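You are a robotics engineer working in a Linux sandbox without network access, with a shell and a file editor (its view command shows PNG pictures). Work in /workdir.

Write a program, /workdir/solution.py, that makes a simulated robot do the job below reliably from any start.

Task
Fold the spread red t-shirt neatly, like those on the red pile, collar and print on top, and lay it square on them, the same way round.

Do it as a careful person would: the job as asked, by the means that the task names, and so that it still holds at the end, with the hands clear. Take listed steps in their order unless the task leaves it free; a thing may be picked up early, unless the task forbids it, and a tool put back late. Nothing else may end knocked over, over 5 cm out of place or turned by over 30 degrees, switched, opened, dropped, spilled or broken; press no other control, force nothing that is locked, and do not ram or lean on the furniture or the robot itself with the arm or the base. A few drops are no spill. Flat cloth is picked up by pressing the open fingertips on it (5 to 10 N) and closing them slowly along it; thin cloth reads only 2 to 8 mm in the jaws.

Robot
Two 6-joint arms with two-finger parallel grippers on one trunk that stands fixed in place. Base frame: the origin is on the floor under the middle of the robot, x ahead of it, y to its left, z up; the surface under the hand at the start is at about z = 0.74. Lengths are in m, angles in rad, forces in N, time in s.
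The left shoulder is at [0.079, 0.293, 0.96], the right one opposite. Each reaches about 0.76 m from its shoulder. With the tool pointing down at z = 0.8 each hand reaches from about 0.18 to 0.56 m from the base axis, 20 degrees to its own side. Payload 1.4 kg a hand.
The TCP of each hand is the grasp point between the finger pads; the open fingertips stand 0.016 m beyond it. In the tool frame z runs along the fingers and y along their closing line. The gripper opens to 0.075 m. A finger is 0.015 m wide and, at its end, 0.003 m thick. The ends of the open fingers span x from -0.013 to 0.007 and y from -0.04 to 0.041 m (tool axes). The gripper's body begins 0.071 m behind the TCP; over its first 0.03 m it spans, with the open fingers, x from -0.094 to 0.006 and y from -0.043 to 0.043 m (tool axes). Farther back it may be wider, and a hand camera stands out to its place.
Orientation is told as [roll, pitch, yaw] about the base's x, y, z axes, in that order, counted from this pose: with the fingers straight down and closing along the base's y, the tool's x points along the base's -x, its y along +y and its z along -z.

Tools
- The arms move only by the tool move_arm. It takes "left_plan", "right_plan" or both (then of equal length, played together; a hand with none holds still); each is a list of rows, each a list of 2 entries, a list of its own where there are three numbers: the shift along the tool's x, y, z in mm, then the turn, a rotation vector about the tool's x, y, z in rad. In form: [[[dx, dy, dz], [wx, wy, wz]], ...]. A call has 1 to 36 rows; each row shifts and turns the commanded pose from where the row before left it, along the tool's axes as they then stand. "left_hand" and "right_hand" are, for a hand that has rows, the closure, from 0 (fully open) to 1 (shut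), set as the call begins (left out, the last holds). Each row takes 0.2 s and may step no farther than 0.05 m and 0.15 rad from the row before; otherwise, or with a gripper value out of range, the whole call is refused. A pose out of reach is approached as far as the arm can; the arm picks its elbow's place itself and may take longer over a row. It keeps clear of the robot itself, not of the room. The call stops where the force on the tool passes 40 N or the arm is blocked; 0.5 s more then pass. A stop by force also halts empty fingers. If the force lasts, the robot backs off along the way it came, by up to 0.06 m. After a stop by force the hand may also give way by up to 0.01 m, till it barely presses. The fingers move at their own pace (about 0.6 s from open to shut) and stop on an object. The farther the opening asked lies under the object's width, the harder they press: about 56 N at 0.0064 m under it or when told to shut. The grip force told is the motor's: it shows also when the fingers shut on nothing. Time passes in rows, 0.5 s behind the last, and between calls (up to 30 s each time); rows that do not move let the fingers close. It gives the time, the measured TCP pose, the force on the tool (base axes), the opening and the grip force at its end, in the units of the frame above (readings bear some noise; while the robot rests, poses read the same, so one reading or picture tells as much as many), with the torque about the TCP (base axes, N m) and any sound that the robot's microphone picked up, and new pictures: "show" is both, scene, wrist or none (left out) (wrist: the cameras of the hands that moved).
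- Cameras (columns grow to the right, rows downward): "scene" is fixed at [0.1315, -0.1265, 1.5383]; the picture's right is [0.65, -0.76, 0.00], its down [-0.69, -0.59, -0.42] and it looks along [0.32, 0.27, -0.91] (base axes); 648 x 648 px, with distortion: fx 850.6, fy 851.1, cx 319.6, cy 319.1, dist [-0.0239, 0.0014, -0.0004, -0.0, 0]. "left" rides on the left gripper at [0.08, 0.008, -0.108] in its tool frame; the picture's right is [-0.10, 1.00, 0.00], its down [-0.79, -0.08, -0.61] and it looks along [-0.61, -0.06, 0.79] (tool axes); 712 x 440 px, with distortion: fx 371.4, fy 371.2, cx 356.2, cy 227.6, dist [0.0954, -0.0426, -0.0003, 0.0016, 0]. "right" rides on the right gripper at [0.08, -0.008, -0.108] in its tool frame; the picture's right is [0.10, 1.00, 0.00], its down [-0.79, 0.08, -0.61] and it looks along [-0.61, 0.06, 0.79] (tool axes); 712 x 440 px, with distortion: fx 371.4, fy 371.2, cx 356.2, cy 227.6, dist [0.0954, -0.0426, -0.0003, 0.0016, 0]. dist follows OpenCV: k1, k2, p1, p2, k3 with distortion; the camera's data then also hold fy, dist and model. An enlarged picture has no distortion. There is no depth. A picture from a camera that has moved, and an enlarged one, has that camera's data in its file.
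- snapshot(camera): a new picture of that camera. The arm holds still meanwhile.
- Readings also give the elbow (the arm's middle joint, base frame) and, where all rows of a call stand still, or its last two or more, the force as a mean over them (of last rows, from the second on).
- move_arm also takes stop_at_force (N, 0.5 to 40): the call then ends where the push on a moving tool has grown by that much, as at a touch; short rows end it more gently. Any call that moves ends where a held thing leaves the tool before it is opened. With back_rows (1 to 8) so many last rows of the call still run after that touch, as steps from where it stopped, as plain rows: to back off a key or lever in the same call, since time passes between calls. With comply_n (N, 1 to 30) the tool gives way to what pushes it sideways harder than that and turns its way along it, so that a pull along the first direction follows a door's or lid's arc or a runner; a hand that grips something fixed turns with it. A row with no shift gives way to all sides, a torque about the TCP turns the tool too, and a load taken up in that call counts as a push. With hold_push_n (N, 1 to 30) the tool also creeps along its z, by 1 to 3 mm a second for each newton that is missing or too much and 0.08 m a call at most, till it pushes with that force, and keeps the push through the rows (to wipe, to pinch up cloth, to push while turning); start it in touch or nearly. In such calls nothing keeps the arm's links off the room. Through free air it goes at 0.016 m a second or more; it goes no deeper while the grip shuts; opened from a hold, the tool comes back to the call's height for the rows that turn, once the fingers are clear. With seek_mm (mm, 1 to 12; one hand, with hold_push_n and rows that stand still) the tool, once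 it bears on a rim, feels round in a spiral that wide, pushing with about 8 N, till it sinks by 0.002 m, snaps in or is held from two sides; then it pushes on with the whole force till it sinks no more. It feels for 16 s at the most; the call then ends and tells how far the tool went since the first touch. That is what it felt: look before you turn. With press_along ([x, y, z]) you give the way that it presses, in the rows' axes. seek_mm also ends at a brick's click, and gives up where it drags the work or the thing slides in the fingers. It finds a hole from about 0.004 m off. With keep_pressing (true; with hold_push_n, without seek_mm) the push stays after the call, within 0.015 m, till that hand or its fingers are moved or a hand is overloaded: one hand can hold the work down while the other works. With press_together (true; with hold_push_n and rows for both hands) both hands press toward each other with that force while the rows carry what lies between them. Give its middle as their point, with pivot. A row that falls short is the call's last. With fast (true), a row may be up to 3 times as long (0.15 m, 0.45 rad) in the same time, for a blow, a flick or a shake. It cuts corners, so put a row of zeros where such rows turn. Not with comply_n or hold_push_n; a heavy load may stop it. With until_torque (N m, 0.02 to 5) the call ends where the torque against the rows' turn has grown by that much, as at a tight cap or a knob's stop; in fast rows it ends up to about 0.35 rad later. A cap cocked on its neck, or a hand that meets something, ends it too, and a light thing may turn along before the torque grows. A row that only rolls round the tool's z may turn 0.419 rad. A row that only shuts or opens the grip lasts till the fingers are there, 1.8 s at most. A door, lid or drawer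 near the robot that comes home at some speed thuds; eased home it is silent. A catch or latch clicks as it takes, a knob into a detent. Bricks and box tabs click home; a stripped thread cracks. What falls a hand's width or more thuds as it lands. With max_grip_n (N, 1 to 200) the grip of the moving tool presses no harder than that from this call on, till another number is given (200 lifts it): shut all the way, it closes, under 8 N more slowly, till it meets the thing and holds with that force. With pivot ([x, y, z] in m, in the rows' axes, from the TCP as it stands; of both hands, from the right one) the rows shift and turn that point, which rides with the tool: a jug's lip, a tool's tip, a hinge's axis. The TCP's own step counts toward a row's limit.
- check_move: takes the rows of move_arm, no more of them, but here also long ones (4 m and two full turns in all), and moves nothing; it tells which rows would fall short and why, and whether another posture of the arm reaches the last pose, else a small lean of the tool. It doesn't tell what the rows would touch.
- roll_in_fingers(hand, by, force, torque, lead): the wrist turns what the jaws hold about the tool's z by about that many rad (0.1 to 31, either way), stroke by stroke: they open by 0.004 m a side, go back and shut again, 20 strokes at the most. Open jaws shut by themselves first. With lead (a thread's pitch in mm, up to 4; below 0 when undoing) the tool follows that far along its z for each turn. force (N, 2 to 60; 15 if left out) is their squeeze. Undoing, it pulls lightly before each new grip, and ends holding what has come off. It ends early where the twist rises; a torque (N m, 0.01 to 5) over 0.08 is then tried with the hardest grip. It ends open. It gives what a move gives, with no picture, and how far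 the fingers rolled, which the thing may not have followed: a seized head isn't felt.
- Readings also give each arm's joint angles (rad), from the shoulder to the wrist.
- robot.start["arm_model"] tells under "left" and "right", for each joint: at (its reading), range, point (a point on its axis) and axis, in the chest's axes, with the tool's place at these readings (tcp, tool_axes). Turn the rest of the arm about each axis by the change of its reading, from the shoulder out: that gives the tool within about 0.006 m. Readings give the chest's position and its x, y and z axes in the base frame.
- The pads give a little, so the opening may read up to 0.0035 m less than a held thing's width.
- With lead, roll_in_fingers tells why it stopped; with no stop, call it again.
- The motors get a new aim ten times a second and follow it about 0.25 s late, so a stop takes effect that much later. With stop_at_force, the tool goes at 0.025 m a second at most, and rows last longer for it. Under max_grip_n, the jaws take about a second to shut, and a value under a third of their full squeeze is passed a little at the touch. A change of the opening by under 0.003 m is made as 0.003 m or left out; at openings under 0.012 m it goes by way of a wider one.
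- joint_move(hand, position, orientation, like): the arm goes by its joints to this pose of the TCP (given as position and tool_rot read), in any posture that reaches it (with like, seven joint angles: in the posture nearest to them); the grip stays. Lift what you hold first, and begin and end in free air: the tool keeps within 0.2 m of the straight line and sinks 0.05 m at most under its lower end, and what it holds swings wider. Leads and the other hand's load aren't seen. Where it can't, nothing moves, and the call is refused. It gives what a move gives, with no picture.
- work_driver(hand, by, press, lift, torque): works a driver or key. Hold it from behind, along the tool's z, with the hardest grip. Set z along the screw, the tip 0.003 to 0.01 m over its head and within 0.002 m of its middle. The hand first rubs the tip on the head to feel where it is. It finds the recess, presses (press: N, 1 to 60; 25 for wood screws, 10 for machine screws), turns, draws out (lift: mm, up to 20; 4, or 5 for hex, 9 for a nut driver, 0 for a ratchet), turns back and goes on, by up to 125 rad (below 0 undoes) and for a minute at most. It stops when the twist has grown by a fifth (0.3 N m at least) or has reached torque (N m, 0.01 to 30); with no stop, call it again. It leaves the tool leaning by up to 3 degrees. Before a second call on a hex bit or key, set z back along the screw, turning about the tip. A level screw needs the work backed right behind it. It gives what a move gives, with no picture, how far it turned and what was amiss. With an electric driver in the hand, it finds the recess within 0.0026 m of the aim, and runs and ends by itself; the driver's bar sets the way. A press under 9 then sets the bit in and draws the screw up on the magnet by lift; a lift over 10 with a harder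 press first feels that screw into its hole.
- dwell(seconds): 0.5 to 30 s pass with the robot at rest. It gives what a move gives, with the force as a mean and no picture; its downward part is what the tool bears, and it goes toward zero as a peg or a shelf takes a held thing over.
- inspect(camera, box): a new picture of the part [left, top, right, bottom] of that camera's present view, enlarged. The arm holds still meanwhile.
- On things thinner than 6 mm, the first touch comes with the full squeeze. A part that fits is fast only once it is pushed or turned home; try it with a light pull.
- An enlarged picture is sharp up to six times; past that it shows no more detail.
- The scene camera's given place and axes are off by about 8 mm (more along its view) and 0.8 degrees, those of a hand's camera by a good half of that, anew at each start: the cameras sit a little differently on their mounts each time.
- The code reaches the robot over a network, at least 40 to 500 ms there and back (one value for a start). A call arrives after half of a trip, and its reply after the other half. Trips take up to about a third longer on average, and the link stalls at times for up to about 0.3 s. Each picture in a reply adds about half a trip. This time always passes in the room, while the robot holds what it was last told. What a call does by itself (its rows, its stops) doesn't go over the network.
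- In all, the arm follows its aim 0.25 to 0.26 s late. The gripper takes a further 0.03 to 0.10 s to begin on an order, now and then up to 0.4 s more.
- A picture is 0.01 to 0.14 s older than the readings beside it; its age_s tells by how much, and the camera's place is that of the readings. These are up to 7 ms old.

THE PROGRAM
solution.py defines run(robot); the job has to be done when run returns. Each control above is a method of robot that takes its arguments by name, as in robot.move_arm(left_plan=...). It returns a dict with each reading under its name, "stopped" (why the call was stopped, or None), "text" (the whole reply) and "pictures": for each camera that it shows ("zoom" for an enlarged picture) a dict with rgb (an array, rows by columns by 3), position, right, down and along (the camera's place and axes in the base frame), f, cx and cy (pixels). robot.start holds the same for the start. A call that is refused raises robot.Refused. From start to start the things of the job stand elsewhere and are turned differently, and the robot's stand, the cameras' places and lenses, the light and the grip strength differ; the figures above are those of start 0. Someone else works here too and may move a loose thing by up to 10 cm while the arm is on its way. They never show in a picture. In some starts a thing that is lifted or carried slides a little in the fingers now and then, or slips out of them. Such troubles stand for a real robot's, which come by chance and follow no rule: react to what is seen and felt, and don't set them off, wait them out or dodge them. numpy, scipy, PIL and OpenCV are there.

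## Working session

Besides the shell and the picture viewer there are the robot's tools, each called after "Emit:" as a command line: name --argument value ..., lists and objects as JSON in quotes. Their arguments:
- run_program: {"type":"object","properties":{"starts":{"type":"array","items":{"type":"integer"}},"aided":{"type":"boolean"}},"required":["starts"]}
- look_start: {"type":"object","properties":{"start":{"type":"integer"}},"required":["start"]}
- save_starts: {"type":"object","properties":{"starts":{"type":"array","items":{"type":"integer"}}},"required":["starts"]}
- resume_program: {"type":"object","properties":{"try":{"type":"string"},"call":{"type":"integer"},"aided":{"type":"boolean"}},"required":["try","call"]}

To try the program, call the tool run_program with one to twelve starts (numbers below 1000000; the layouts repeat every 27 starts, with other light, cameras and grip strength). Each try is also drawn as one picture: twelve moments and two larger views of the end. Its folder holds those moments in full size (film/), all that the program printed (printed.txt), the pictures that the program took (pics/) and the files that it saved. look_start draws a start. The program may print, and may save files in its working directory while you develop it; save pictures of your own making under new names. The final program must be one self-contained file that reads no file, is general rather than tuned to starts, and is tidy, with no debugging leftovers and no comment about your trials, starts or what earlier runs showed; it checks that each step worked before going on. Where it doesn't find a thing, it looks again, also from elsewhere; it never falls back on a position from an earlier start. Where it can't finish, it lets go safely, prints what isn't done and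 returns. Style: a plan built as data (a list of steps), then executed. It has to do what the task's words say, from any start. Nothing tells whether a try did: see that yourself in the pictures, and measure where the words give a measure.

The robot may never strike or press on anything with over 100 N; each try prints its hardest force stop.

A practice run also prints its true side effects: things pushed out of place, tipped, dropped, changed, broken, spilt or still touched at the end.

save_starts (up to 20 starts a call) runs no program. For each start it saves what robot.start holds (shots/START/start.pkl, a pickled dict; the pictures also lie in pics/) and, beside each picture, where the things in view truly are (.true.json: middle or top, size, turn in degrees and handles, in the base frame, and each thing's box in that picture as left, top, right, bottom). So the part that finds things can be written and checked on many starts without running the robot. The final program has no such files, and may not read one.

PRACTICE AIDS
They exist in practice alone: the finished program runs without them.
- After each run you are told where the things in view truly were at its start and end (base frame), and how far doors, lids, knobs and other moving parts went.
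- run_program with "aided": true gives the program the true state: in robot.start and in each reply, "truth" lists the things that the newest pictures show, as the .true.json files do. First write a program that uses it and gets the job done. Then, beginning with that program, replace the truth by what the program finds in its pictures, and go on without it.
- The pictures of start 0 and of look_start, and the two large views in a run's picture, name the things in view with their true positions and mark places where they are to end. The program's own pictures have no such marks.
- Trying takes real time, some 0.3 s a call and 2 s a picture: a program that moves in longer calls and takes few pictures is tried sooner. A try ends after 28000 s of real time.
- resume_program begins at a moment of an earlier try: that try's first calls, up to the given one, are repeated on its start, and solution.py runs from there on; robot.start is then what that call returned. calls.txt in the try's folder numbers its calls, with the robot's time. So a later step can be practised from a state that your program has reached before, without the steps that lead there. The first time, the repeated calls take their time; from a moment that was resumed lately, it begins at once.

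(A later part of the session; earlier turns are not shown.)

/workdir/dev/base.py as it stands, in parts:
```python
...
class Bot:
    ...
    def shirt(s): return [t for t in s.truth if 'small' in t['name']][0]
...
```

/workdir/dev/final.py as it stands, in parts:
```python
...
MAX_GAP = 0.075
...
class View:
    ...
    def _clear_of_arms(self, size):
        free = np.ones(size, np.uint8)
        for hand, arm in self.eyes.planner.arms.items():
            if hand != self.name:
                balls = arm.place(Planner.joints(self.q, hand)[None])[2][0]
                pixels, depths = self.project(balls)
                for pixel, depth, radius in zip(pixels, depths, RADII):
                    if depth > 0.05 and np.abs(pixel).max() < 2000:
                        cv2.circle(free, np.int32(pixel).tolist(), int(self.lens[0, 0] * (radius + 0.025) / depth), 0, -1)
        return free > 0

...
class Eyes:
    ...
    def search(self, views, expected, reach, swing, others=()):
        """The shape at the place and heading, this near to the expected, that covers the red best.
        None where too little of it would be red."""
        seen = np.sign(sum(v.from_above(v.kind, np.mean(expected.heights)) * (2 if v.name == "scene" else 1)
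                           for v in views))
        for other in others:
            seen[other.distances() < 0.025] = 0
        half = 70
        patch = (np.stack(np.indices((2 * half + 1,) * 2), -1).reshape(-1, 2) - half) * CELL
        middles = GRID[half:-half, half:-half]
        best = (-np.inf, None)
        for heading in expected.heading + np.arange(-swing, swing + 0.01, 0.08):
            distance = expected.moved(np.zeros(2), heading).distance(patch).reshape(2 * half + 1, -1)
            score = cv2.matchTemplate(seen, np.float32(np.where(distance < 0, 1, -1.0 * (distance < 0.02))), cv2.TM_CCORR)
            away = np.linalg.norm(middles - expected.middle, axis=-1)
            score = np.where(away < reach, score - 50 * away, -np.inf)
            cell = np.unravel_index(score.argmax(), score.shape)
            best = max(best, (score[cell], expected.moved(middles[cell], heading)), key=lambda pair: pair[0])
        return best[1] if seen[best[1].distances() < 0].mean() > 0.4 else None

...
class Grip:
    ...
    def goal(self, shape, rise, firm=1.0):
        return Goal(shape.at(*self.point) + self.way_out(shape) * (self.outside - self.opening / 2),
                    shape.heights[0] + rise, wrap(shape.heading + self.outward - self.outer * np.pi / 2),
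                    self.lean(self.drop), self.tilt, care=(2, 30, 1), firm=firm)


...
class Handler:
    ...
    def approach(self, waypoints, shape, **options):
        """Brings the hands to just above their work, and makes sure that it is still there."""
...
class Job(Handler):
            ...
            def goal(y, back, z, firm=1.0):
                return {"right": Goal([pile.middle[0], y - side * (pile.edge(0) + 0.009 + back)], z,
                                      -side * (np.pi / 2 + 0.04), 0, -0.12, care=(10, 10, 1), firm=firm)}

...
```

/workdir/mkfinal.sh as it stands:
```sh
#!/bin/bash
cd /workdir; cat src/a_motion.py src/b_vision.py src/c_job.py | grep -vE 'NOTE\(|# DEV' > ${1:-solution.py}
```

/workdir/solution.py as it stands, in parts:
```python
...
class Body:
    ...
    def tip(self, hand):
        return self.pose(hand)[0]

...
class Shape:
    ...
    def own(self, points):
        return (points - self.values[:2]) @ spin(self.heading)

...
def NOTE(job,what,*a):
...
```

```bash
cd /workdir; sed -n 860,1300p dev/final.py
```

```text
            body.shove(stages[-1:], 0.02, hold_push_n=push)

    def slide(self, target, spots):
        """Presses a hand on each spot of the shirt and slides it to the target."""
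        body, shirt = self.body, self.shirt
        angle, packed = target.heading - shirt.heading, isinstance(shirt, Packet)

        def goals(spots, share, heights, firm=1.0):
            return {h: Goal(shirt.toward(target, share).at(*spots[h]), heights[h], -0.8 * s + (share - 0.5) * angle,
                            care=(1.5, 1, 1), firm=firm) for h, s in SIGN.items()}

        self.approach([goals(spots, 0, dict.fromkeys(HANDS, shirt.heights[-1] + rise), firm)
                       for rise, firm in ((0.09, 0.1), (0.045, 0.5), (0.025, 1.0), (0.015, 1.0))],
                      shirt, gaps=dict.fromkeys(HANDS, NEARLY_SHUT))
        self.press(HANDS, 4 if packed else 3)
        held, heights = {h: shirt.own(body.tip(h)[:2]) for h in HANDS}, {h: body.tip(h)[2] for h in HANDS}
        count = int(abs(angle) / 0.2) + 1
        self.drag([goals(held, (i + 1) / count, heights) for i in range(count)], 4 if packed else 2)
        ends = {h: body.tip(h)[:2] for h in HANDS}
        body.move({h: body.here(h, rise=0.08, firm=0.3) for h in HANDS})
        self.shirt = target
        self.find_shirt()
        if packed:
            # The outline is nearly square, so a hand that kept its spot has to tell the quarter.
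            quarters = [self.shirt.moved(self.shirt.middle, self.shirt.heading + k * np.pi / 2) for k in (0, -1, 1)]
            self.shirt = min(quarters, key=lambda s: min(np.linalg.norm(s.at(*held[h]) - ends[h]) for h in HANDS))
            if self.shirt is not quarters[0]:
                self.find_shirt()

    def place(self, x, y, heading, within, within_turn):
        """Slides the shirt, a quarter turn at a time, till it lies there."""
        for _ in range(6):
            target = self.shirt.changed([x, y, heading, *self.shirt.sizes])
            angle = abs(heading - self.shirt.heading)
            if (np.abs(target.values - self.shirt.values)[:2] < within).all() and angle < within_turn:
                return
            for share in np.array([1, 0.75, 0.5, 0.25]) / max(np.ceil(angle / 1.9), 1):
                spots = pressing_spots(self.shirt, self.shirt.toward(target, share))
                if spots:
                    break
            else:
                raise Failure("the shirt is out of reach")
            self.slide(self.shirt.toward(target, share), spots)
        raise Failure("the shirt does not slide into place")

    def level(self, grips):
        """Rocks hands that bear on their outer fingertip to the inner one, then to where both bear.
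        Tells for each how thick the cloth is there."""
        body = self.body

        def heights(side):
            return {h: body.tip(h)[2] + side * g.outer * g.opening / 2 * body.pose(h)[1][2, 1]
                    for h, g in grips.items()}

        def rock(drops):
            goals = {h: body.here(h, care=(2, 30, 1)) for h in grips}
            for hand, goal in goals.items():
                goal.angles[1] = grips[hand].lean(drops[hand])
            body.shove([goals] * 4, 0.02, hold_push_n=PINCH_PUSH, press_along=self.downward(grips))

        table = heights(1)
        rock(dict.fromkeys(grips, -0.003))
        cloth = heights(-1)
        rock({h: cloth[h] - table[h] + g.bias for h, g in grips.items()})
        return {h: cloth[h] - table[h] for h in grips}

    def hover(self, grips, layered):
        """Brings the open hands over their grips. Tells for each where its own camera shows the shirt."""
        for grip in layered.values():
            grip.set_beside(self.shirt.corner(grip.side))
        views = self.approach([{h: g.goal(self.shirt, rise, firm) for h, g in grips.items()}
                               for rise, firm in ((0.09, 0.1), (0.05, 0.5), (0.032, 1.0), (0.024, 1.0))],
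                              self.shirt, gaps={h: g.opening for h, g in grips.items()})
        near = dict.fromkeys(grips, self.shirt)
        for view in views:
            hand = view.name
            if hand in grips and isinstance(self.shirt, Shirt):
                shape, share = self.track([view], 0.01, focus=(self.body.tip(hand)[:2], 0.16))
                near[hand] = shape if share > 0.5 else self.shirt
            if hand in layered:
                layered[hand].set_beside(view.corner(near[hand], layered[hand].side))
        return near

    def touch_down(self, grips, layered):
        """Presses the open fingertips on the cloth, and farther in if one has missed some of its layers.
        Tells where each hand's camera showed the shirt, and where its inner fingertip stands."""
        body = self.body
        for last in (False, True):
            near = self.hover(grips, layered)
            goals = {h: g.goal(near[h], 0.014) for h, g in grips.items()}
            body.move(goals)
            body.settle(goals, within=0.005)
            self.press(grips, PINCH_PUSH)
            inner = {h: body.tip(h)[:2] - g.way_out(self.shirt) * g.opening / 2 for h, g in grips.items()}
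            felt = self.level(layered) if layered else {}
            thin = [g for h, g in layered.items() if felt[h] < g.stack]
            if last or not thin:
                return near, inner
            for grip in thin:
                grip.inset += 0.008
            body.move({h: body.here(h, rise=0.04) for h in grips})

    def pinch(self, grips):
        """Shuts the fingertips along the cloth. Tells at which points of the shape the inner ones stood."""
        body, layered = self.body, {h: g for h, g in grips.items() if isinstance(g, LayeredGrip)}
        near, inner = self.touch_down(grips, layered)
        ways = {h: g.way_out(self.shirt) for h, g in grips.items()}
        before, poses = {h: body.tip(h)[:2] for h in grips}, {}
        for hand, grip in grips.items():
            (p, R), shift = body.aim[hand], np.r_[ways[hand], 0] * grip.follow * (NEARLY_SHUT - grip.opening) / 2
            poses[hand] = [(p + shift * share, R) for share in (0.5, 1, 1, 1)]
        body.play(poses, "both", gaps=dict.fromkeys(grips, 0), hold_push_n=PINCH_PUSH, press_along=self.downward(grips))
        for hand, grip in layered.items():
            # A hand that was drawn outward bore on its outer finger alone; another try makes up for that.
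            grip.bias += -0.0012 if (body.tip(hand)[:2] - before[hand]) @ ways[hand] > 0.001 else 0.0012
        self.shirt = self.track(self.eyes.views(), 0.05)[0]
        held = {h: np.array([self.shirt.own(inner[h])[0], near[h].own(inner[h])[1]]) for h in grips}
        return held

    def hold(self, grips):
        """Pinches till both hands have cloth. Tells which points of the shape they hold."""
        held = {}
        for last in (False, False, True):
            held.update(self.pinch(grips))
            missed = {h: g for h, g in grips.items() if self.body.gap(h) < (EMPTY if last else g.least)}
            if not missed:
                return held
            together = any(isinstance(g, LayeredGrip) for g in grips.values())
            grips = grips if together else missed
            self.release({h: g.way_out(self.shirt) * 0.012 for h, g in grips.items()})
            if together:
                self.find_shirt()
            for grip in missed.values():
                grip.widen()
        raise Setback("the cloth could not be pinched")

    def holding(self):
        return all(self.body.gap(h) > EMPTY for h in HANDS)

    def carry(self, waypoints, **options):
        """Takes the cloth through the waypoints, and on after a stop. Tells whether both hands kept it."""
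        body = self.body
        body.move(waypoints, **options)
        if body.reading["stopped"]:
            nearest = np.argmin([np.linalg.norm(goals["left"].tip - body.tip("left")) for goals in waypoints])
            body.move(waypoints[nearest:], **options)
        return self.holding()

    def try_lift(self, waypoints, **options):
        """The first bit of a carry. Where the cloth slips there, it is laid back for another try."""
        back = {h: self.body.here(h, rise=0.008) for h in HANDS}
        if not self.carry(waypoints, **options):
            self.body.move(waypoints[-2::-1] + [back], **options)
            raise Setback("the cloth slipped out of the fingers")

    def release(self, shifts, gap=0.03):
        """Opens these hands, brushes each pinched bit of cloth over by its shift, and rises."""
        body = self.body
        body.move([{h: body.here(h, shift * share, 0.004 * share) for h, shift in shifts.items()}
                   for share in (0.1, 0.3, 0.6, 1.0)], gaps=dict.fromkeys(shifts, gap))
        body.move([{h: body.here(h, shift * 0.3, rise, firm=firm) for h, shift in shifts.items()}
                   for rise, firm in ((0.025, 0.5), (0.09, 0.1))])

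    def let_go(self):
        """Sets down whatever the hands may hold, and lifts them off it."""
        body = self.body
        gripping = [h for h in HANDS if body.shut[h]]
        if gripping:
            body.move({h: body.here(h, rise=min(0.83 - body.tip(h)[2], 0), firm=0.3) for h in gripping})
            self.release(dict.fromkeys(gripping, np.zeros(2)))
        body.move({h: body.here(h, rise=max(0.9 - body.tip(h)[2], 0), firm=0.1) for h in HANDS})

    def abreast(self, grips, held, taut, aside=0.0):
        """A maker of goals for both hands, which keep the edge that they hold taut and centred on a shape."""
        tilts = {h: attitude(self.body.pose(h)[1])[2] for h in HANDS}
        width = abs(grips["left"].corner[1] - grips["right"].corner[1]) + taut
        across = {h: aside + s * (width / 2 - abs(grips[h].corner[1]) + abs(held[h][1])) for h, s in SIGN.items()}

        def goals(shape, along, z, lean):
            return {h: Goal(shape.at(along, across[h]), z, wrap(shape.heading - s * np.pi / 2), s * lean, tilts[h],
                            care=(2, 1, 2)) for h, s in SIGN.items()}

        return goals


# ---------------------------------------------------------------- the steps

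# Poses from which the left hand, and mirrored the right, view the spread shirt: along, across, z, yaw, tilt.
SURVEY = [(0.20, 0.21, 0.90, -1.9, 0.3), (0.08, 0.17, 0.90, -0.9, 0.0), (0.07, 0.15, 0.85, 0.0, -0.1),
          (0.20, 0.14, 0.90, 1.0, 0.0), (0.30, 0.16, 0.84, -0.4, 0.1)]
# Where the hands look from, one pair of places after the other, till shirt and pile are found.
LOOKOUTS = [((0.33, 0.44), (0.3, -0.46)), ((0.33, 0.2), (0.33, -0.25)), ((0.42, 0.25), (0.36, -0.6))]
PILE_TOP = TABLE_Z + 0.041
PILE_NEAR = -0.13                           # the y at which both hands reach the pile
FOLDED = 0.245                              # the length of a folded shirt

# How a hand folds its part of a side in: the point of the edge that it takes and that edge's slant, the line
# that it mirrors the point on, how far it pulls toward the hem, its arc's height, its wipe at the end, and
# how far the arc bows toward the hem.
Flap = namedtuple("Flap", "point slant line pull arc wipe bow")
CUFF = Flap((0.3595, 0.269), -0.53, 0.118, 0.012, 0.121, 0.03, 0.014)
SEAM = Flap((0.022, 0.182), 0.0, 0.101, 0.009, 0.05, WIPE, 0.0)
DRAWN_TO = 0.088                            # the x that the hem's place is drawn to as the hem is lifted
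HEM_END = 0.507                             # from where the hem was to where it is laid


class Job(Handler):
    def __init__(self, robot):
        super().__init__(robot)
        self.home = None                    # where the pile stood before it was pushed

    def survey(self):
        """Finds shirt and pile, and calibrates cameras and arms on the shirt's outline."""
        spread = Shirt([0.22, 0, 0] + [OPEN] * 4, (TABLE_Z + 0.002,))
        stack = Packet([0.35, -0.46, 0, 0.226, 0.2, 0.09], (TABLE_Z + 0.008, PILE_TOP - 0.006))
        first = []
        for left, right in LOOKOUTS:
            first += self.glance({"left": Goal(left, 0.95, yaw=-1.1, firm=0.05),
                                  "right": Goal(right, 0.96, tilt=-0.45, firm=0.1)}, show="both")
            shirt = self.eyes.search(first, spread, 0.35, 0.8)
            pile = shirt and self.eyes.search(first, stack, 0.3, 0.0, [shirt])
            if pile:
                break
        else:
            raise Failure("the pile is not to be seen" if shirt else "the shirt is not to be seen")
        views = list(first)
        for along, across, z, yaw, tilt in SURVEY:
            x, y = shirt.at(along)
            views += self.glance({h: Goal([max(x, 0.29), np.clip(y, -0.08, 0.08) + s * across], z, s * yaw, 0, tilt,
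                                          firm=0.1) for h, s in SIGN.items()})
        shirt, share = self.eyes.calibrate(views, shirt, [pile])
        if share < 0.55:
            raise Setback("the views of the shirt do not agree")
        self.shirt, self.seen = shirt, first
        self.note_pile(self.eyes.refine(first, pile, [shirt], np.r_[0.03, 0.03, 0.1, 0, 0, 0])[0])
        if self.eyes.printed(first, shirt) > 0.001:
            raise Failure("the shirt lies with its print up")

    def fold_side(self, side):
        """One hand takes the cuff, the other the side seam at the hem, and both swing that side over."""
        body = self.body
        flaps = dict(zip(HANDS[::side], (CUFF, SEAM)))
        held = self.hold({h: Grip(np.multiply(f.point, [1, side]), side * (np.pi / 2 - f.slant), side, 0.036)
                          for h, f in flaps.items()})
        shirt = self.shirt
        begin = {h: shirt.own(body.tip(h)[:2]) for h in HANDS}
        end = {h: np.array([held[h][0] - f.pull, 2 * side * f.line - held[h][1]]) for h, f in flaps.items()}
        second = (shirt.sizes < OPEN / 2).any()

        def goals(angle):
            share = (1 - np.cos(angle)) / 2
            return {h: Goal(shirt.at(*(begin[h] + share * (end[h] - begin[h]) - [f.bow * np.sin(angle), 0])),
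                            TABLE_Z + 0.012 + share * (0.016 if second and f is CUFF else 0.01) + f.arc * np.sin(angle),
                            shirt.heading - side * f.slant * np.cos(angle), care=(1, 1, 0.5)) for h, f in flaps.items()}

        arc = [goals(angle) for angle in np.linspace(0, np.pi, 11)]
        self.try_lift(arc[1:4], stride=0.03)
        self.carry(arc[4:9], stride=0.03)
        self.carry(arc[9:], stride=0.03)
        body.settle(arc[-1], within=0.004)
        self.release({h: unit(shirt.heading - side * np.pi / 2) * f.wipe for h, f in flaps.items()}, 0.02)
        self.shirt = Shirt(shirt.values, (TABLE_Z + 0.002, TABLE_Z + 0.007))
        self.shirt.sizes[1 - side:3 - side] = 0.1
        self.find_shirt()

    def fold_hem(self):
        """Lifts the hem high, which draws the collar within reach, and lays the hem on the collar."""
        body, opening, outside = self.body, 0.04, 0.013
        grips = {h: LayeredGrip(s, 0.016, opening, outside, follow=0, drop=0.0045, least=0.0019, bias=0)
                 for h, s in SIGN.items()}
        held = self.hold(grips)
        shirt = self.shirt
        start = shirt.own((body.tip("left")[:2] + body.tip("right")[:2]) / 2)[0]
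        self.try_lift([{h: body.here(h, rise=0.04) for h in HANDS}])
        goals = self.abreast(grips, held, 0.013, (shirt.edge(1, SHOULDER) - shirt.edge(-1, SHOULDER)) / 2)
        self.shirt = shirt.moved(shirt.at(Shirt.MIDDLE + DRAWN_TO - shirt.values[0]), shirt.heading)
        self.carry([goals(shirt, start - 0.01, 0.86, 0), goals(self.shirt, 0.163, 0.99, 0),
                    goals(self.shirt, 0.275, 0.96, 0)], stride=0.025, show="both")
        self.shirt = self.track(self.eyes.views(), 0.02, within=0.08, focus=(self.shirt.at(0.5), 0.15))[0]
        end = HEM_END - (opening - outside)
        self.carry([goals(self.shirt, *way) for way in
                    ((end - 0.125, 0.895, 0), (end - 0.07, 0.833, 0.2), (end - 0.03, 0.795, 0.2))],
                   stride=0.025, show="both")
        self.shirt = self.track(self.eyes.views(), 0.02, focus=(self.shirt.at(0.5), 0.15))[0]
        last = goals(self.shirt, end, 0.77, 0.2)
        self.carry([last], stride=0.012)
        body.settle(last, within=0.005)
        self.release(dict.fromkeys(HANDS, unit(self.shirt.heading) * WIPE))
        self.shirt = Packet([*self.shirt.at(HEM_END - FOLDED / 2), self.shirt.heading, FOLDED, 0.205, 0.0],
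                            (TABLE_Z + 0.008, TABLE_Z + 0.022))
        self.find_shirt()

    def push_pile(self, y, within):
        """Pushes the pile sideways with the right hand's open fingertips, low down on its side."""
        body = self.body
        for _ in range(3):
            pile, side = self.pile, np.sign(y - self.pile.middle[1])
            if abs(y - pile.middle[1]) < within:
                return

            def goal(y, back, z, firm=1.0):
                return {"right": Goal([pile.middle[0], y - side * (pile.edge(0) + 0.009 + back)], z,
                                      -side * (np.pi / 2 + 0.04), 0, -0.12, care=(10, 10, 1), firm=firm)}

            beside = pile.middle[1]
            self.approach([goal(beside, 0.035, 0.9, 0.1), goal(beside, 0.035, 0.84, 0.5)], pile, gaps={"right": MAX_GAP})
            body.move([goal(beside, 0.035, 0.775), goal(beside, 0.035, 0.76)])
            self.press(["right"], 3)
            low = body.tip("right")[2] + 0.012
            body.planner.obstacles = []
            body.move([goal(beside, 0.035, low + 0.005), goal(beside, 0.015, low), goal(y, 0, low)], stride=0.015)
            reached = y + body.tip("right")[1] - goal(y, 0, low)["right"].tip[1]
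            body.move([goal(reached, 0.025, low + 0.008), goal(reached, 0.05, 0.9, 0.1)])
            self.note_pile(pile.moved(np.array([pile.middle[0], reached]), 0.0))
            self.find_pile()

    def fetch_pile(self):
        self.find_pile()
        if self.home is None:
            self.home = self.pile.middle
        self.push_pile(PILE_NEAR, 0.04)

    def lay_on_pile(self):
        """Takes the packet by its crease and drapes it on the pile from the far end, front up."""
        body, opening, outside = self.body, 0.06, 0.016
        self.find_shirt()
        grips = {h: LayeredGrip(-s, 0.021, opening, outside, follow=1, drop=0.007, least=0.0043, bias=-0.001,
                                stack=0.0033) for h, s in SIGN.items()}
        held = self.hold(grips)
        packet = self.shirt.moved(self.shirt.middle, self.shirt.heading - np.pi)
        start = packet.own((body.tip("left")[:2] + body.tip("right")[:2]) / 2)[0]
        self.try_lift([{h: body.here(h, rise=0.045) for h in HANDS}], show="scene")
        if self.eyes.bare(self.eyes.views(), self.pile) > 0.003:
            body.move({h: body.here(h, rise=TABLE_Z + 0.015 - body.tip(h)[2]) for h in HANDS})
            raise Setback("the pile has been moved")
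        goals, pile = self.abreast(grips, held, 0.004), self.pile.moved(self.pile.at(0.015), self.pile.heading)
        bite = 0.6 * (opening - outside)                # the length that is bunched in the jaws
        clear = PILE_TOP + FOLDED - bite + 0.025        # the height from which the packet hangs clear of the pile
        beyond, end = 0.147, bite - 0.117               # along the pile, from its middle
        self.carry([goals(packet, start, 0.88, 0.05), goals(packet, start + 0.02, clear, 0.1)], stride=0.036)
        self.carry([goals(pile, beyond, clear, 0.1)], stride=0.024)
        way = ((beyond, clear - 0.08), (beyond - 0.08, clear - 0.1), (0, PILE_TOP + 0.115),
               (end + 0.04, PILE_TOP + 0.05))
        self.carry([goals(pile, along, z, 0.1) for along, z in way], stride=0.036)
        last = goals(pile, end, PILE_TOP + 0.02, 0.1)
        self.carry([last], stride=0.018)
        body.settle(last, within=0.004)
        self.release(dict.fromkeys(HANDS, -bite * unit(pile.heading)), 0.035)
        self.shirt = None
        self.note_pile(Packet(self.pile.values, (self.pile.heights[0], PILE_TOP + 0.022)))
        self.find_pile()

    def return_pile(self):
        self.push_pile(self.home[1], 0.015)

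    def park(self):
        self.body.move(PARK, gaps=dict.fromkeys(HANDS, MAX_GAP))

    def fits_outline(self):
        return self.eyes.astray(self.seen, self.shirt, [self.pile]) < 0.002

    def is_strip(self):
        folded = self.shirt.sizes[self.shirt.sizes < OPEN / 2]
        return self.fits_outline() and (np.abs(folded - 0.1) < 0.04).all()

    def is_packet(self):
        return self.fits_outline() and (np.abs(self.shirt.sizes[:2] - [FOLDED, 0.205]) < 0.045).all()

    def pile_is_near(self):
        return abs(self.pile.middle[1] - PILE_NEAR) < 0.04 and abs(self.pile.heading) < 0.3

    def lies_on_pile(self):
        return (self.eyes.astray(self.seen, self.pile) < 0.001 and self.eyes.printed(self.seen, self.pile) > 0.0007
                and (np.abs(self.pile.sizes[:2] - [0.23, 0.205]) < 0.035).all())

    def pile_is_home(self):
        return np.linalg.norm(self.pile.middle - self.home) < 0.04 and abs(self.pile.heading) < 0.4

    def hands_are_clear(self):
        return all(self.body.tip(h)[2] > PILE_TOP + 0.1 for h in HANDS)

    def perform(self, step):
        """Does one step and checks it. After a setback it lets go, looks again and begins anew."""
        for last in (False, False, True):
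            try:
                if step.place:
                    self.place(*step.place)
                step.action(self, *step.arguments)
                break
            except Setback as setback:
                if last:
                    raise
                self.let_go()
                if self.pile:
                    self.find_pile()
                if self.shirt:
                    self.find_shirt()
        if not step.check(self):
            raise Failure("it does not look as it should")

    def give_up(self):
        """Lets go, puts the pile back if it was moved, and takes the hands away."""
        tasks = [self.let_go] + [self.find_pile, self.return_pile] * (self.home is not None) + [self.let_go, self.park]
        for task in tasks:
            try:
                task()
            except (Failure, self.body.robot.Refused) as trouble:
                print("Not done either:", task.__name__.replace("_", " "), "-", trouble)


# Where a step needs the shirt: x, y and heading of the hem's middle or the packet's, and the leeway in them.
Place = namedtuple("Place", "x y heading within within_turn")
Step = namedtuple("Step", "name place action arguments check")
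TURNED = Place(0.33, 0.14, np.pi, (0.03, 0.025), 0.15)

PLAN = [
    Step("find the shirt and the pile", None, Job.survey, (), Job.fits_outline),
    Step("fold the right side in", Place(0.228, 0.06, 0, (0.015, 0.025), 0.08), Job.fold_side, (-1,), Job.is_strip),
    Step("fold the left side in", Place(0.243, -0.06, 0, (0.012, 0.025), 0.08), Job.fold_side, (1,), Job.is_strip),
    Step("fold the hem up to the collar", Place(0.267, -0.045, 0, (0.016, 0.04), 0.11), Job.fold_hem, (), Job.is_packet),
    Step("push the pile within reach of both hands", TURNED, Job.fetch_pile, (), Job.pile_is_near),
    Step("lay the shirt on the pile", None, Job.lay_on_pile, (), Job.lies_on_pile),
    Step("push the pile back", None, Job.return_pile, (), Job.pile_is_home),
    Step("take the hands away", None, Job.park, (), Job.hands_are_clear),
]


def run(robot):
    job = Job(robot)
    for number, step in enumerate(PLAN):
        try:
            job.perform(step)
        except (Failure, robot.Refused) as trouble:
            print("Could not", step.name + ":", trouble)
            print("Not done:", "; ".join(left.name for left in PLAN[number:-2] or [step]))
            job.give_up()
            return
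```

```bash
cd /workdir; cp src/c_job.py dev/old_job_041b.py; python3 - <<'E'
import re
def sub(f,a,b):
    s=open(f).read(); assert s.count(a)==1,(f,a,s.count(a)); open(f,'w').write(s.replace(a,b))
sub('src/b_vision.py',"""                        cv2.circle(free, np.int32(pixel).tolist(), int(self.lens[0, 0] * (radius + 0.025) / depth), 0, -1)
""","""                        extent = int(self.lens[0, 0] * (radius + 0.025) / depth)
                        cv2.circle(free, np.int32(pixel).tolist(), extent, 0, cv2.FILLED)
""")
sub('src/b_vision.py',"""            score = cv2.matchTemplate(seen, np.float32(np.where(distance < 0, 1, -1.0 * (distance < 0.02))), cv2.TM_CCORR)
""","""            template = np.float32(np.where(distance < 0, 1, -1.0 * (distance < 0.02)))
            score = cv2.matchTemplate(seen, template, cv2.TM_CCORR)
""")
sub('src/c_job.py',"""            self.approach([goal(beside, 0.035, 0.9, 0.1), goal(beside, 0.035, 0.84, 0.5)], pile, gaps={"right": MAX_GAP})
""","""            self.approach([goal(beside, 0.035, 0.9, 0.1), goal(beside, 0.035, 0.84, 0.5)], pile,
                          gaps={"right": MAX_GAP})
""")
sub('src/c_job.py','''"fold the hem up to the collar"''','''"fold the hem to the collar"''')
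E
grep -n -B3 -A6 "held = {h: np.array" src/c_job.py; grep -rn "fold the hem" dev/*.py | grep -v old_ | grep -v final.py | head; cat dev/mock2.py | head -60; cat dev/wrap.py
```

```text
325-            # A hand that was drawn outward bore on its outer finger alone; another try makes up for that.
326-            grip.bias += -0.0012 if (body.tip(hand)[:2] - before[hand]) @ ways[hand] > 0.001 else 0.0012
327-        self.shirt = self.track(self.eyes.views(), 0.05)[0]
328:        held = {h: np.array([self.shirt.own(inner[h])[0], near[h].own(inner[h])[1]]) for h in grips}
329-        NOTE(self, "pinched", {h: self.shirt.own(body.tip(h)[:2]) for h in grips}, held)
330-        return held
331-
332-    def hold(self, grips):
333-        """Pinches till both hands have cloth. Tells which points of the shape they hold."""
334-        held = {}
dev/hm.py:8:        elif 'fold the hem' in cur:
dev/hstat.py:10:    for k in (('fold the lef','look'),('fold the hem','pinched'),('fold the hem','lifted'),('fold the hem','look'),('lay the shir','pinched'),('lay the shir','nearly'),('lay the shir','laid')):
dev/pstat.py:12:                outer={'fold the right':-1,'fold the left ':1,'fold the hem u':{'l':-1,'r':1}[h],'lay the shirt ':{'l':1,'r':-1}[h]}[step]
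dev/t_lim.py:7:    elif 'fold the hem' in cur: got.setdefault(nt['what'],nt)
# kinematic dry run with a fake, ideal Eyes
import sys,pickle,json,numpy as np,time
sys.path.insert(0,'dev')
from mock import Mock
src=open('solution.py').read()
for no in map(int,sys.argv[1:]):
    g={'__name__':'sol'}; exec(src,g); g['startno']=lambda:no
    m=Mock(no); T=m.start.pop('truth')+json.load(open(f'shots/{no%27}/pics/000_scene.true.json'))['things']
    t=[t for t in T if 'small' in t['name']][0]; c=np.array(t['own_corners']); hm=(c[0]+c[1])/2; u=np.array(t['neck'])-hm
    p=([t['centre'][:2] for t in T if 'folded' in t['name']]+[[0.332,-0.511]])[0]
    E=g['Eyes']; m.start['pictures']={}
    def search(self,views,e,reach,swing,others=()):
        if isinstance(e,g['Shirt']) and reach>0.3: return e.changed([hm[0],hm[1],np.arctan2(u[1],u[0]),*e.sizes])
        if isinstance(e,g['Packet']) and reach>0.25: return e.changed([*p,0,*e.sizes])
        return e
    E.search=search; E.refine=lambda s,v,sh,*a,**k:(sh,1.0); E.calibrate=lambda s,v,sh,o:(sh,1.0); E.bare=lambda *a:0.0; E.astray=lambda *a:0.0; E.printed=lambda s,v,sh:0.002*isinstance(sh,g['Packet']); E.views=lambda s:[type('V',(),{'name':h,'corner':lambda sh,side:sh.corner(side)-[0,side*0.008]}) for h in ('left','right')]
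    PL=g['Planner']; _route=PL.route
    def route(self,way,q,stride):
        out=_route(self,way,q,stride)
        for h,go in way[-1].items():
            tip,R=self.pose(out[-1],h); e=np.linalg.norm(tip-go.tip); a=g['wrap'](g['attitude'](R)-go.angles)
            if (go.firm>=0.5 and e>0.003) or abs(a[0])>0.2 or (go.care[1]>10 and abs(a[1])>0.02): print('      !! miss',h,go.tip,round(e,4),a.round(2))
        for h,go in way[-1].items():
            a=g['attitude'](self.pose(out[-1],h)[1]); el=self.joints(out[-1],h)[2]
            if go.firm>=0.5 and (el<0.85 or np.abs(a-go.angles)[1:].max()>0.3): print('      !! strain',h,go.tip,'elbow',round(el,2),'att',a.round(2),'want',go.angles.round(2))
        B=[self.arms[h].place(self.joints(np.array(out),h))[2] for h in g['HANDS']]; r=g['RADII']
        d=(np.linalg.norm(B[0][:,:,None]-B[1][:,None],axis=-1)-r[:,None]-r[None]).min()
        if d<0.036: print('      !! arms near',round(d,3))
        return out
    PL.route=route
    print('== start',no); t0=time.process_time(); g['run'](m); print('cpu',round(time.process_time()-t0,1),'sim',round(m.t))


# ======================= dev only
import os,re,pickle,sys
np.set_printoptions(precision=3,suppress=True,linewidth=220)
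LOG=open('log.txt','w') if os.path.exists('.link') else sys.stdout
def log(*a): print(*a,file=LOG,flush=True)
def startno():
    m=re.findall(r'start(\d+)',os.getcwd()); return int(m[-1]) if m else -1
class Proxy:
    def __init__(s,robot): s.r=robot; s.start=robot.start; s.Refused=robot.Refused; s.n=0; s.truth={}; s.job=None; s.np=0
    def move_arm(s,**kw):
        o=s.r.move_arm(**kw); s.n+=1
        for t in o.get('truth') or []: s.truth[t['name']+str(round(t['centre'][2],2) if 'folded' in t['name'] else '')]=t
        hands=[h for h in HANDS if h+'_plan' in kw]; PL=s.job.body.planner
        q=np.concatenate([np.array(o[h+'_joint angles'])[Arm.JOINTS] for h in HANDS])
        log(f"#{s.n} [{o['time']:.1f}] n={len(kw[hands[0]+'_plan'])}",' '.join(f"{k}={round(v,2) if isinstance(v,float) else v}" for k,v in kw.items() if v!='none' and 'plan' not in k),
            ' | '.join(f"{h[0]} {PL.pose(q,h)[0]} a{attitude(PL.pose(q,h)[1]).round(2)} F{np.round(o[h+'_force']).astype(int).tolist()} g{o[h+'_finger_gap']} {o[h+'_gripper_force']}" for h in hands))
        for l in o['text'].split('\n'):
            if l.strip() and not any(l.startswith(k) for k in('time','left_','right_','chest','left joints','right joints','stops so far')): log('      >',l)
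        if os.path.exists('.link'):
            os.makedirs('v',exist_ok=True); pickle.dump((kw,{k:v for k,v in o.items() if k not in('pictures','text')},s.job.body.way.copy(),getattr(s.job.body,'planned',None)),open('v/calls.pkl','ab')); s.job.body.planned=None
        if o.get('pictures'):
            s.np+=1
            if os.path.exists('.link'):
                os.makedirs('v',exist_ok=True)
                for k,p in o['pictures'].items(): cv2.imwrite(f'v/{s.n:03d}_{k}.png',np.asarray(p['rgb'])[:,:,::-1])
                pickle.dump(dict({k:v for k,v in o.items() if k!='pictures'},pictures={k:{a:b for a,b in p.items() if a!='rgb'} for k,p in o['pictures'].items()}),open(f'v/{s.n:03d}.pkl','wb'))
        return o
def NOTE(job,what,*a):
    px=job.body.robot
    if os.path.exists('.link'):
        os.makedirs('v',exist_ok=True)
        pickle.dump(dict(what=what,n=px.n,errors=job.eyes.errors,shapes=[None if s is None else (type(s).__name__,s.values,s.heights) for s in (job.shirt,job.pile)],truth=px.truth),open('v/notes.pkl','ab'))
    if what.startswith('==='): log(what); return
    if not (job.shirt or job.pile): log('  *',what,*a); return
    log('  *',what,*[round(x,4) if isinstance(x,float) else x for x in a],'shirt',(job.shirt or job.pile).values,*(['pile',job.pile.values] if what in('survey','pile') else []))
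    t=px.truth.get('small red t-shirt')
    sh=job.shirt or job.pile
    if t and what not in('hover','spots','level','sides','found','approached','raised','checked'):
        log('    truth in own frame: own',np.round([sh.own(np.array(c[:2])) for c in t['own_corners']],3).tolist(),'neck',sh.own(np.array(t['neck'][:2])),'top',t['top_z'],*(['corners',np.round([sh.own(np.array(c[:2])) for c in t['corners']],3).tolist()] if isinstance(sh,Packet) else []))
    if what in('survey','pile','end'): log('    truth pile',[(t['centre'],t['yaw']) for k,t in px.truth.items() if 'folded' in k])
    if what=='end' and t: log('    truth end',t)
_route=Planner.route
def _r(self,*a):
    out=_route(self,*a)
    if BODY[0]: BODY[0].planned=out[-1]
    return out
Planner.route=_r; BODY=[None]
_run=run; _init=Job.__init__
def _new(self,robot): _init(self,robot); robot.job=self; BODY[0]=self.body
Job.__init__=_new
def run(robot):
    no=startno(); T=VARIANTS[no%len(VARIANTS)] if not isinstance(VARIANTS,dict) else VARIANTS.get(no,{}); log('variant',T); globals().update(T)
    if 'plan' in T: PLAN[:]=T['plan'](PLAN)
    _run(Proxy(robot))
```

```bash
cd /workdir; python3 - <<'E'
def sub(f,a,b):
    s=open(f).read(); assert s.count(a)==1,(f,a,s.count(a)); open(f,'w').write(s.replace(a,b))
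sub('src/c_job.py',"""        held = {h: np.array([self.shirt.own(inner[h])[0], near[h].own(inner[h])[1]]) for h in grips}
        NOTE(self, "pinched", {h: self.shirt.own(body.tip(h)[:2]) for h in grips}, held)
        return held
""","""        NOTE(self, "pinched", {h: self.shirt.own(body.tip(h)[:2]) for h in grips})
        return {h: np.array([self.shirt.own(inner[h])[0], near[h].own(inner[h])[1]]) for h in grips}
""")
E
./mkfinal.sh; awk 'length>120' solution.py; python3 -m pyflakes solution.py 2>&1 | head; grep -nE "NOTE|DEV|VARIANT|open\(" solution.py; OMP_NUM_THREADS=1 timeout 200 python3 dev/mock2.py 0 2>&1 | grep -E "Not|Could|Error|start|cpu|File|MOCK|miss" | uniq; cp solution.py dev/final_042.py
```

```text
python3.13: No module named pyflakes
== start 0
cpu 9.3 sim 359
```

Emit:
run_program --starts '[1242,1243,1244,1245,1246,1247,1248,1249,1250,1251,1252,1253]'

```text
start 1242: the program ran to its end; ended at 273 s after 116 calls; force stops 0; side effects: none; picture: runs/042_start1242/film.png
truly, at the start (base frame, m): small red t-shirt middle [0.491, 0.054, 0.742], its own corners (two of the hem, then the upper outer ends) [[0.21, -0.093, 0.742], [0.257, 0.268, 0.743], [0.653, 0.309, 0.743], [0.581, -0.235, 0.743]], the middle of its top edge [0.713, 0.024, 0.742], 100% lying open; folded red t-shirt middle [0.332, -0.411, 0.771], turned -89.0 degrees; folded red t-shirt middle [0.329, -0.408, 0.75], turned -91.0 degrees
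truly, at the end (base frame, m): small red t-shirt middle [0.338, -0.406, 0.793], its own corners (two of the hem, then the upper outer ends) [[0.461, -0.333, 0.79], [0.473, -0.469, 0.787], [0.4, -0.426, 0.787], [0.353, -0.447, 0.798]], the middle of its top edge [0.454, -0.394, 0.789], 27% lying open; folded red t-shirt middle [0.351, -0.411, 0.771], turned -89.0 degrees; folded red t-shirt middle [0.348, -0.411, 0.75], turned -91.0 degrees

start 1243: the program ran to its end; ended at 327 s after 116 calls; force stops 0; side effects: none; picture: runs/042_start1243/film.png
truly, at the start (base frame, m): small red t-shirt middle [0.467, 0.059, 0.742], its own corners (two of the hem, then the upper outer ends) [[0.246, -0.17, 0.742], [0.177, 0.189, 0.743], [0.54, 0.352, 0.743], [0.643, -0.187, 0.743]], the middle of its top edge [0.687, 0.101, 0.742], 100% lying open; folded red t-shirt middle [0.333, -0.411, 0.771], turned -89.0 degrees; folded red t-shirt middle [0.33, -0.407, 0.75], turned -91.0 degrees
truly, at the end (base frame, m): small red t-shirt middle [0.338, -0.404, 0.794], its own corners (two of the hem, then the upper outer ends) [[0.464, -0.354, 0.784], [0.458, -0.475, 0.791], [0.356, -0.36, 0.792], [0.348, -0.467, 0.798]], the middle of its top edge [0.457, -0.409, 0.787], 27% lying open; folded red t-shirt middle [0.343, -0.406, 0.771], turned -90.0 degrees; folded red t-shirt middle [0.339, -0.407, 0.75], turned -92.0 degrees

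start 1244: the program ran to its end; ended at 300 s after 116 calls; force stops 0; side effects: none; picture: runs/042_start1244/film.png
truly, at the start (base frame, m): small red t-shirt middle [0.49, 0.011, 0.742], its own corners (two of the hem, then the upper outer ends) [[0.242, -0.186, 0.742], [0.22, 0.178, 0.743], [0.6, 0.293, 0.743], [0.633, -0.255, 0.743]], the middle of its top edge [0.714, 0.025, 0.742], 100% lying open
truly, at the end (base frame, m): small red t-shirt middle [0.338, -0.46, 0.794], its own corners (two of the hem, then the upper outer ends) [[0.458, -0.378, 0.785], [0.457, -0.536, 0.789], [0.356, -0.417, 0.79], [0.352, -0.52, 0.795]], the middle of its top edge [0.458, -0.47, 0.786], 27% lying open; folded red t-shirt middle [0.35, -0.459, 0.771], turned -91.0 degrees; folded red t-shirt middle [0.346, -0.461, 0.75], turned -92.0 degrees

start 1245: the program ran to its end; ended at 288 s after 116 calls; force stops 0; side effects: none; picture: runs/042_start1245/film.png
truly, at the start (base frame, m): small red t-shirt middle [0.467, 0.096, 0.742], its own corners (two of the hem, then the upper outer ends) [[0.216, -0.098, 0.742], [0.199, 0.267, 0.743], [0.581, 0.376, 0.743], [0.606, -0.172, 0.743]], the middle of its top edge [0.691, 0.107, 0.742], 100% lying open; folded red t-shirt middle [0.383, -0.411, 0.771], turned -89.0 degrees; folded red t-shirt middle [0.38, -0.407, 0.75], turned -91.0 degrees
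truly, at the end (base frame, m): small red t-shirt middle [0.382, -0.402, 0.793], its own corners (two of the hem, then the upper outer ends) [[0.511, -0.367, 0.789], [0.508, -0.482, 0.795], [0.415, -0.361, 0.796], [0.402, -0.435, 0.799]], the middle of its top edge [0.496, -0.387, 0.79], 28% lying open; folded red t-shirt middle [0.39, -0.406, 0.771], turned -91.0 degrees; folded red t-shirt middle [0.387, -0.407, 0.75], turned -93.0 degrees

start 1246: the program ran to its end; ended at 321 s after 119 calls; force stops 0; side effects: none; picture: runs/042_start1246/film.png
truly, at the start (base frame, m): small red t-shirt middle [0.486, 0.088, 0.742], its own corners (two of the hem, then the upper outer ends) [[0.179, 0.008, 0.742], [0.307, 0.35, 0.743], [0.701, 0.3, 0.743], [0.509, -0.214, 0.743]], the middle of its top edge [0.696, 0.009, 0.742], 100% lying open; folded red t-shirt middle [0.333, -0.411, 0.771], turned -89.0 degrees; folded red t-shirt middle [0.33, -0.407, 0.75], turned -91.0 degrees
truly, at the end (base frame, m): small red t-shirt middle [0.332, -0.407, 0.794], its own corners (two of the hem, then the upper outer ends) [[0.464, -0.35, 0.791], [0.453, -0.458, 0.79], [0.35, -0.364, 0.796], [0.345, -0.454, 0.801]], the middle of its top edge [0.447, -0.407, 0.79], 27% lying open; folded red t-shirt middle [0.343, -0.409, 0.771], turned -90.0 degrees; folded red t-shirt middle [0.339, -0.411, 0.75], turned -92.0 degrees

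start 1247: the program ran to its end; ended at 279 s after 117 calls; force stops 0; side effects: none; picture: runs/042_start1247/film.png
truly, at the start (base frame, m): small red t-shirt middle [0.456, -0.009, 0.742], its own corners (two of the hem, then the upper outer ends) [[0.228, -0.23, 0.742], [0.171, 0.13, 0.743], [0.538, 0.282, 0.743], [0.624, -0.26, 0.743]], the middle of its top edge [0.677, 0.027, 0.742], 100% lying open; folded red t-shirt middle [0.332, -0.511, 0.771], turned -89.0 degrees; folded red t-shirt middle [0.329, -0.508, 0.75], turned -91.0 degrees
truly, at the end (base frame, m): small red t-shirt middle [0.33, -0.502, 0.793], its own corners (two of the hem, then the upper outer ends) [[0.444, -0.417, 0.786], [0.445, -0.577, 0.788], [0.372, -0.451, 0.789], [0.364, -0.549, 0.795]], the middle of its top edge [0.457, -0.5, 0.78], 29% lying open; folded red t-shirt middle [0.334, -0.507, 0.771], turned -91.0 degrees; folded red t-shirt middle [0.331, -0.507, 0.75], turned -92.0 degrees

start 1248: the program ran to its end; ended at 284 s after 119 calls; force stops 0; side effects: none; picture: runs/042_start1248/film.png
truly, at the start (base frame, m): small red t-shirt middle [0.481, 0.003, 0.742], its own corners (two of the hem, then the upper outer ends) [[0.243, -0.207, 0.742], [0.203, 0.155, 0.743], [0.577, 0.29, 0.743], [0.638, -0.256, 0.743]], the middle of its top edge [0.704, 0.028, 0.742], 100% lying open; folded red t-shirt middle [0.332, -0.461, 0.771], turned -89.0 degrees; folded red t-shirt middle [0.329, -0.458, 0.75], turned -91.0 degrees
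truly, at the end (base frame, m): small red t-shirt middle [0.343, -0.455, 0.792], its own corners (two of the hem, then the upper outer ends) [[0.469, -0.389, 0.791], [0.469, -0.554, 0.777], [0.376, -0.392, 0.791], [0.357, -0.504, 0.792]], the middle of its top edge [0.461, -0.448, 0.79], 29% lying open; folded red t-shirt middle [0.343, -0.459, 0.75], turned -92.0 degrees

start 1249: the program ran to its end; ended at 280 s after 118 calls; force stops 0; side effects: none; picture: runs/042_start1249/film.png
truly, at the start (base frame, m): small red t-shirt middle [0.454, -0.003, 0.742], its own corners (two of the hem, then the upper outer ends) [[0.221, -0.218, 0.742], [0.172, 0.143, 0.743], [0.544, 0.286, 0.743], [0.616, -0.258, 0.743]], the middle of its top edge [0.676, 0.027, 0.742], 100% lying open; folded red t-shirt middle [0.332, -0.461, 0.771], turned -89.0 degrees; folded red t-shirt middle [0.329, -0.458, 0.75], turned -91.0 degrees
truly, at the end (base frame, m): small red t-shirt middle [0.341, -0.461, 0.793], its own corners (two of the hem, then the upper outer ends) [[0.465, -0.415, 0.792], [0.47, -0.53, 0.794], [0.368, -0.408, 0.793], [0.344, -0.505, 0.794]], the middle of its top edge [0.456, -0.455, 0.791], 28% lying open; folded red t-shirt middle [0.347, -0.46, 0.771], turned -91.0 degrees; folded red t-shirt middle [0.344, -0.462, 0.75], turned -92.0 degrees

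start 1250: the program ran to its end; ended at 328 s after 135 calls; force stops 0; side effects: none; picture: runs/042_start1250/film.png
truly, at the start (base frame, m): small red t-shirt middle [0.51, 0.151, 0.742], its own corners (two of the hem, then the upper outer ends) [[0.228, 0.006, 0.742], [0.278, 0.367, 0.743], [0.673, 0.405, 0.743], [0.598, -0.139, 0.743]], the middle of its top edge [0.732, 0.12, 0.742], 100% lying open; folded red t-shirt middle [0.382, -0.361, 0.771], turned -89.0 degrees; folded red t-shirt middle [0.379, -0.358, 0.75], turned -91.0 degrees
truly, at the end (base frame, m): small red t-shirt middle [0.493, 0.004, 0.745], its own corners (two of the hem, then the upper outer ends) [[0.244, -0.061, 0.752], [0.235, 0.127, 0.752], [0.625, 0.232, 0.742], [0.601, 0.03, 0.755]], the middle of its top edge [0.714, -0.014, 0.742], 75% lying open; folded red t-shirt middle [0.382, -0.361, 0.771], turned -89.0 degrees; folded red t-shirt middle [0.379, -0.358, 0.75], turned -91.0 degrees
Could not fold the left side in: the cloth could not be pinched
Not done: fold the left side in; fold the hem to the collar; push the pile within reach of both hands; lay the shirt on the pile

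start 1251: the program ran to its end; ended at 275 s after 117 calls; force stops 0; side effects: none; picture: runs/042_start1251/film.png
truly, at the start (base frame, m): small red t-shirt middle [0.516, 0.024, 0.742], its own corners (two of the hem, then the upper outer ends) [[0.252, -0.152, 0.742], [0.261, 0.212, 0.743], [0.65, 0.295, 0.743], [0.636, -0.254, 0.743]], the middle of its top edge [0.74, 0.018, 0.742], 100% lying open; folded red t-shirt middle [0.382, -0.411, 0.771], turned -89.0 degrees; folded red t-shirt middle [0.379, -0.408, 0.75], turned -91.0 degrees
truly, at the end (base frame, m): small red t-shirt middle [0.391, -0.402, 0.796], its own corners (two of the hem, then the upper outer ends) [[0.522, -0.331, 0.784], [0.505, -0.483, 0.791], [0.415, -0.384, 0.798], [0.402, -0.455, 0.808]], the middle of its top edge [0.508, -0.403, 0.788], 27% lying open; folded red t-shirt middle [0.396, -0.401, 0.771], turned -91.0 degrees; folded red t-shirt middle [0.392, -0.404, 0.75], turned -92.0 degrees

start 1252: the program ran to its end; ended at 285 s after 115 calls; force stops 0; side effects: none; picture: runs/042_start1252/film.png
truly, at the start (base frame, m): small red t-shirt middle [0.477, 0.038, 0.742], its own corners (two of the hem, then the upper outer ends) [[0.24, -0.173, 0.742], [0.198, 0.19, 0.743], [0.572, 0.325, 0.743], [0.634, -0.221, 0.743]], the middle of its top edge [0.699, 0.063, 0.742], 100% lying open; folded red t-shirt middle [0.332, -0.461, 0.771], turned -89.0 degrees; folded red t-shirt middle [0.329, -0.458, 0.75], turned -91.0 degrees
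truly, at the end (base frame, m): small red t-shirt middle [0.355, -0.456, 0.794], its own corners (two of the hem, then the upper outer ends) [[0.481, -0.381, 0.788], [0.478, -0.551, 0.785], [0.379, -0.412, 0.791], [0.381, -0.489, 0.797]], the middle of its top edge [0.47, -0.462, 0.788], 28% lying open; folded red t-shirt middle [0.356, -0.457, 0.75], turned -92.0 degrees

start 1253: the program ran to its end; ended at 282 s after 115 calls; force stops 0; side effects: none; picture: runs/042_start1253/film.png
truly, at the start (base frame, m): small red t-shirt middle [0.451, 0.067, 0.742], its own corners (two of the hem, then the upper outer ends) [[0.168, -0.077, 0.742], [0.22, 0.284, 0.743], [0.615, 0.32, 0.743], [0.538, -0.223, 0.743]], the middle of its top edge [0.673, 0.035, 0.742], 100% lying open; folded red t-shirt middle [0.332, -0.411, 0.771], turned -89.0 degrees; folded red t-shirt middle [0.329, -0.408, 0.75], turned -91.0 degrees
truly, at the end (base frame, m): small red t-shirt middle [0.335, -0.404, 0.794], its own corners (two of the hem, then the upper outer ends) [[0.463, -0.369, 0.788], [0.455, -0.487, 0.789], [0.358, -0.34, 0.792], [0.366, -0.424, 0.794]], the middle of its top edge [0.455, -0.399, 0.789], 27% lying open; folded red t-shirt middle [0.34, -0.408, 0.771], turned -90.0 degrees; folded red t-shirt middle [0.336, -0.409, 0.75], turned -92.0 degrees
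```

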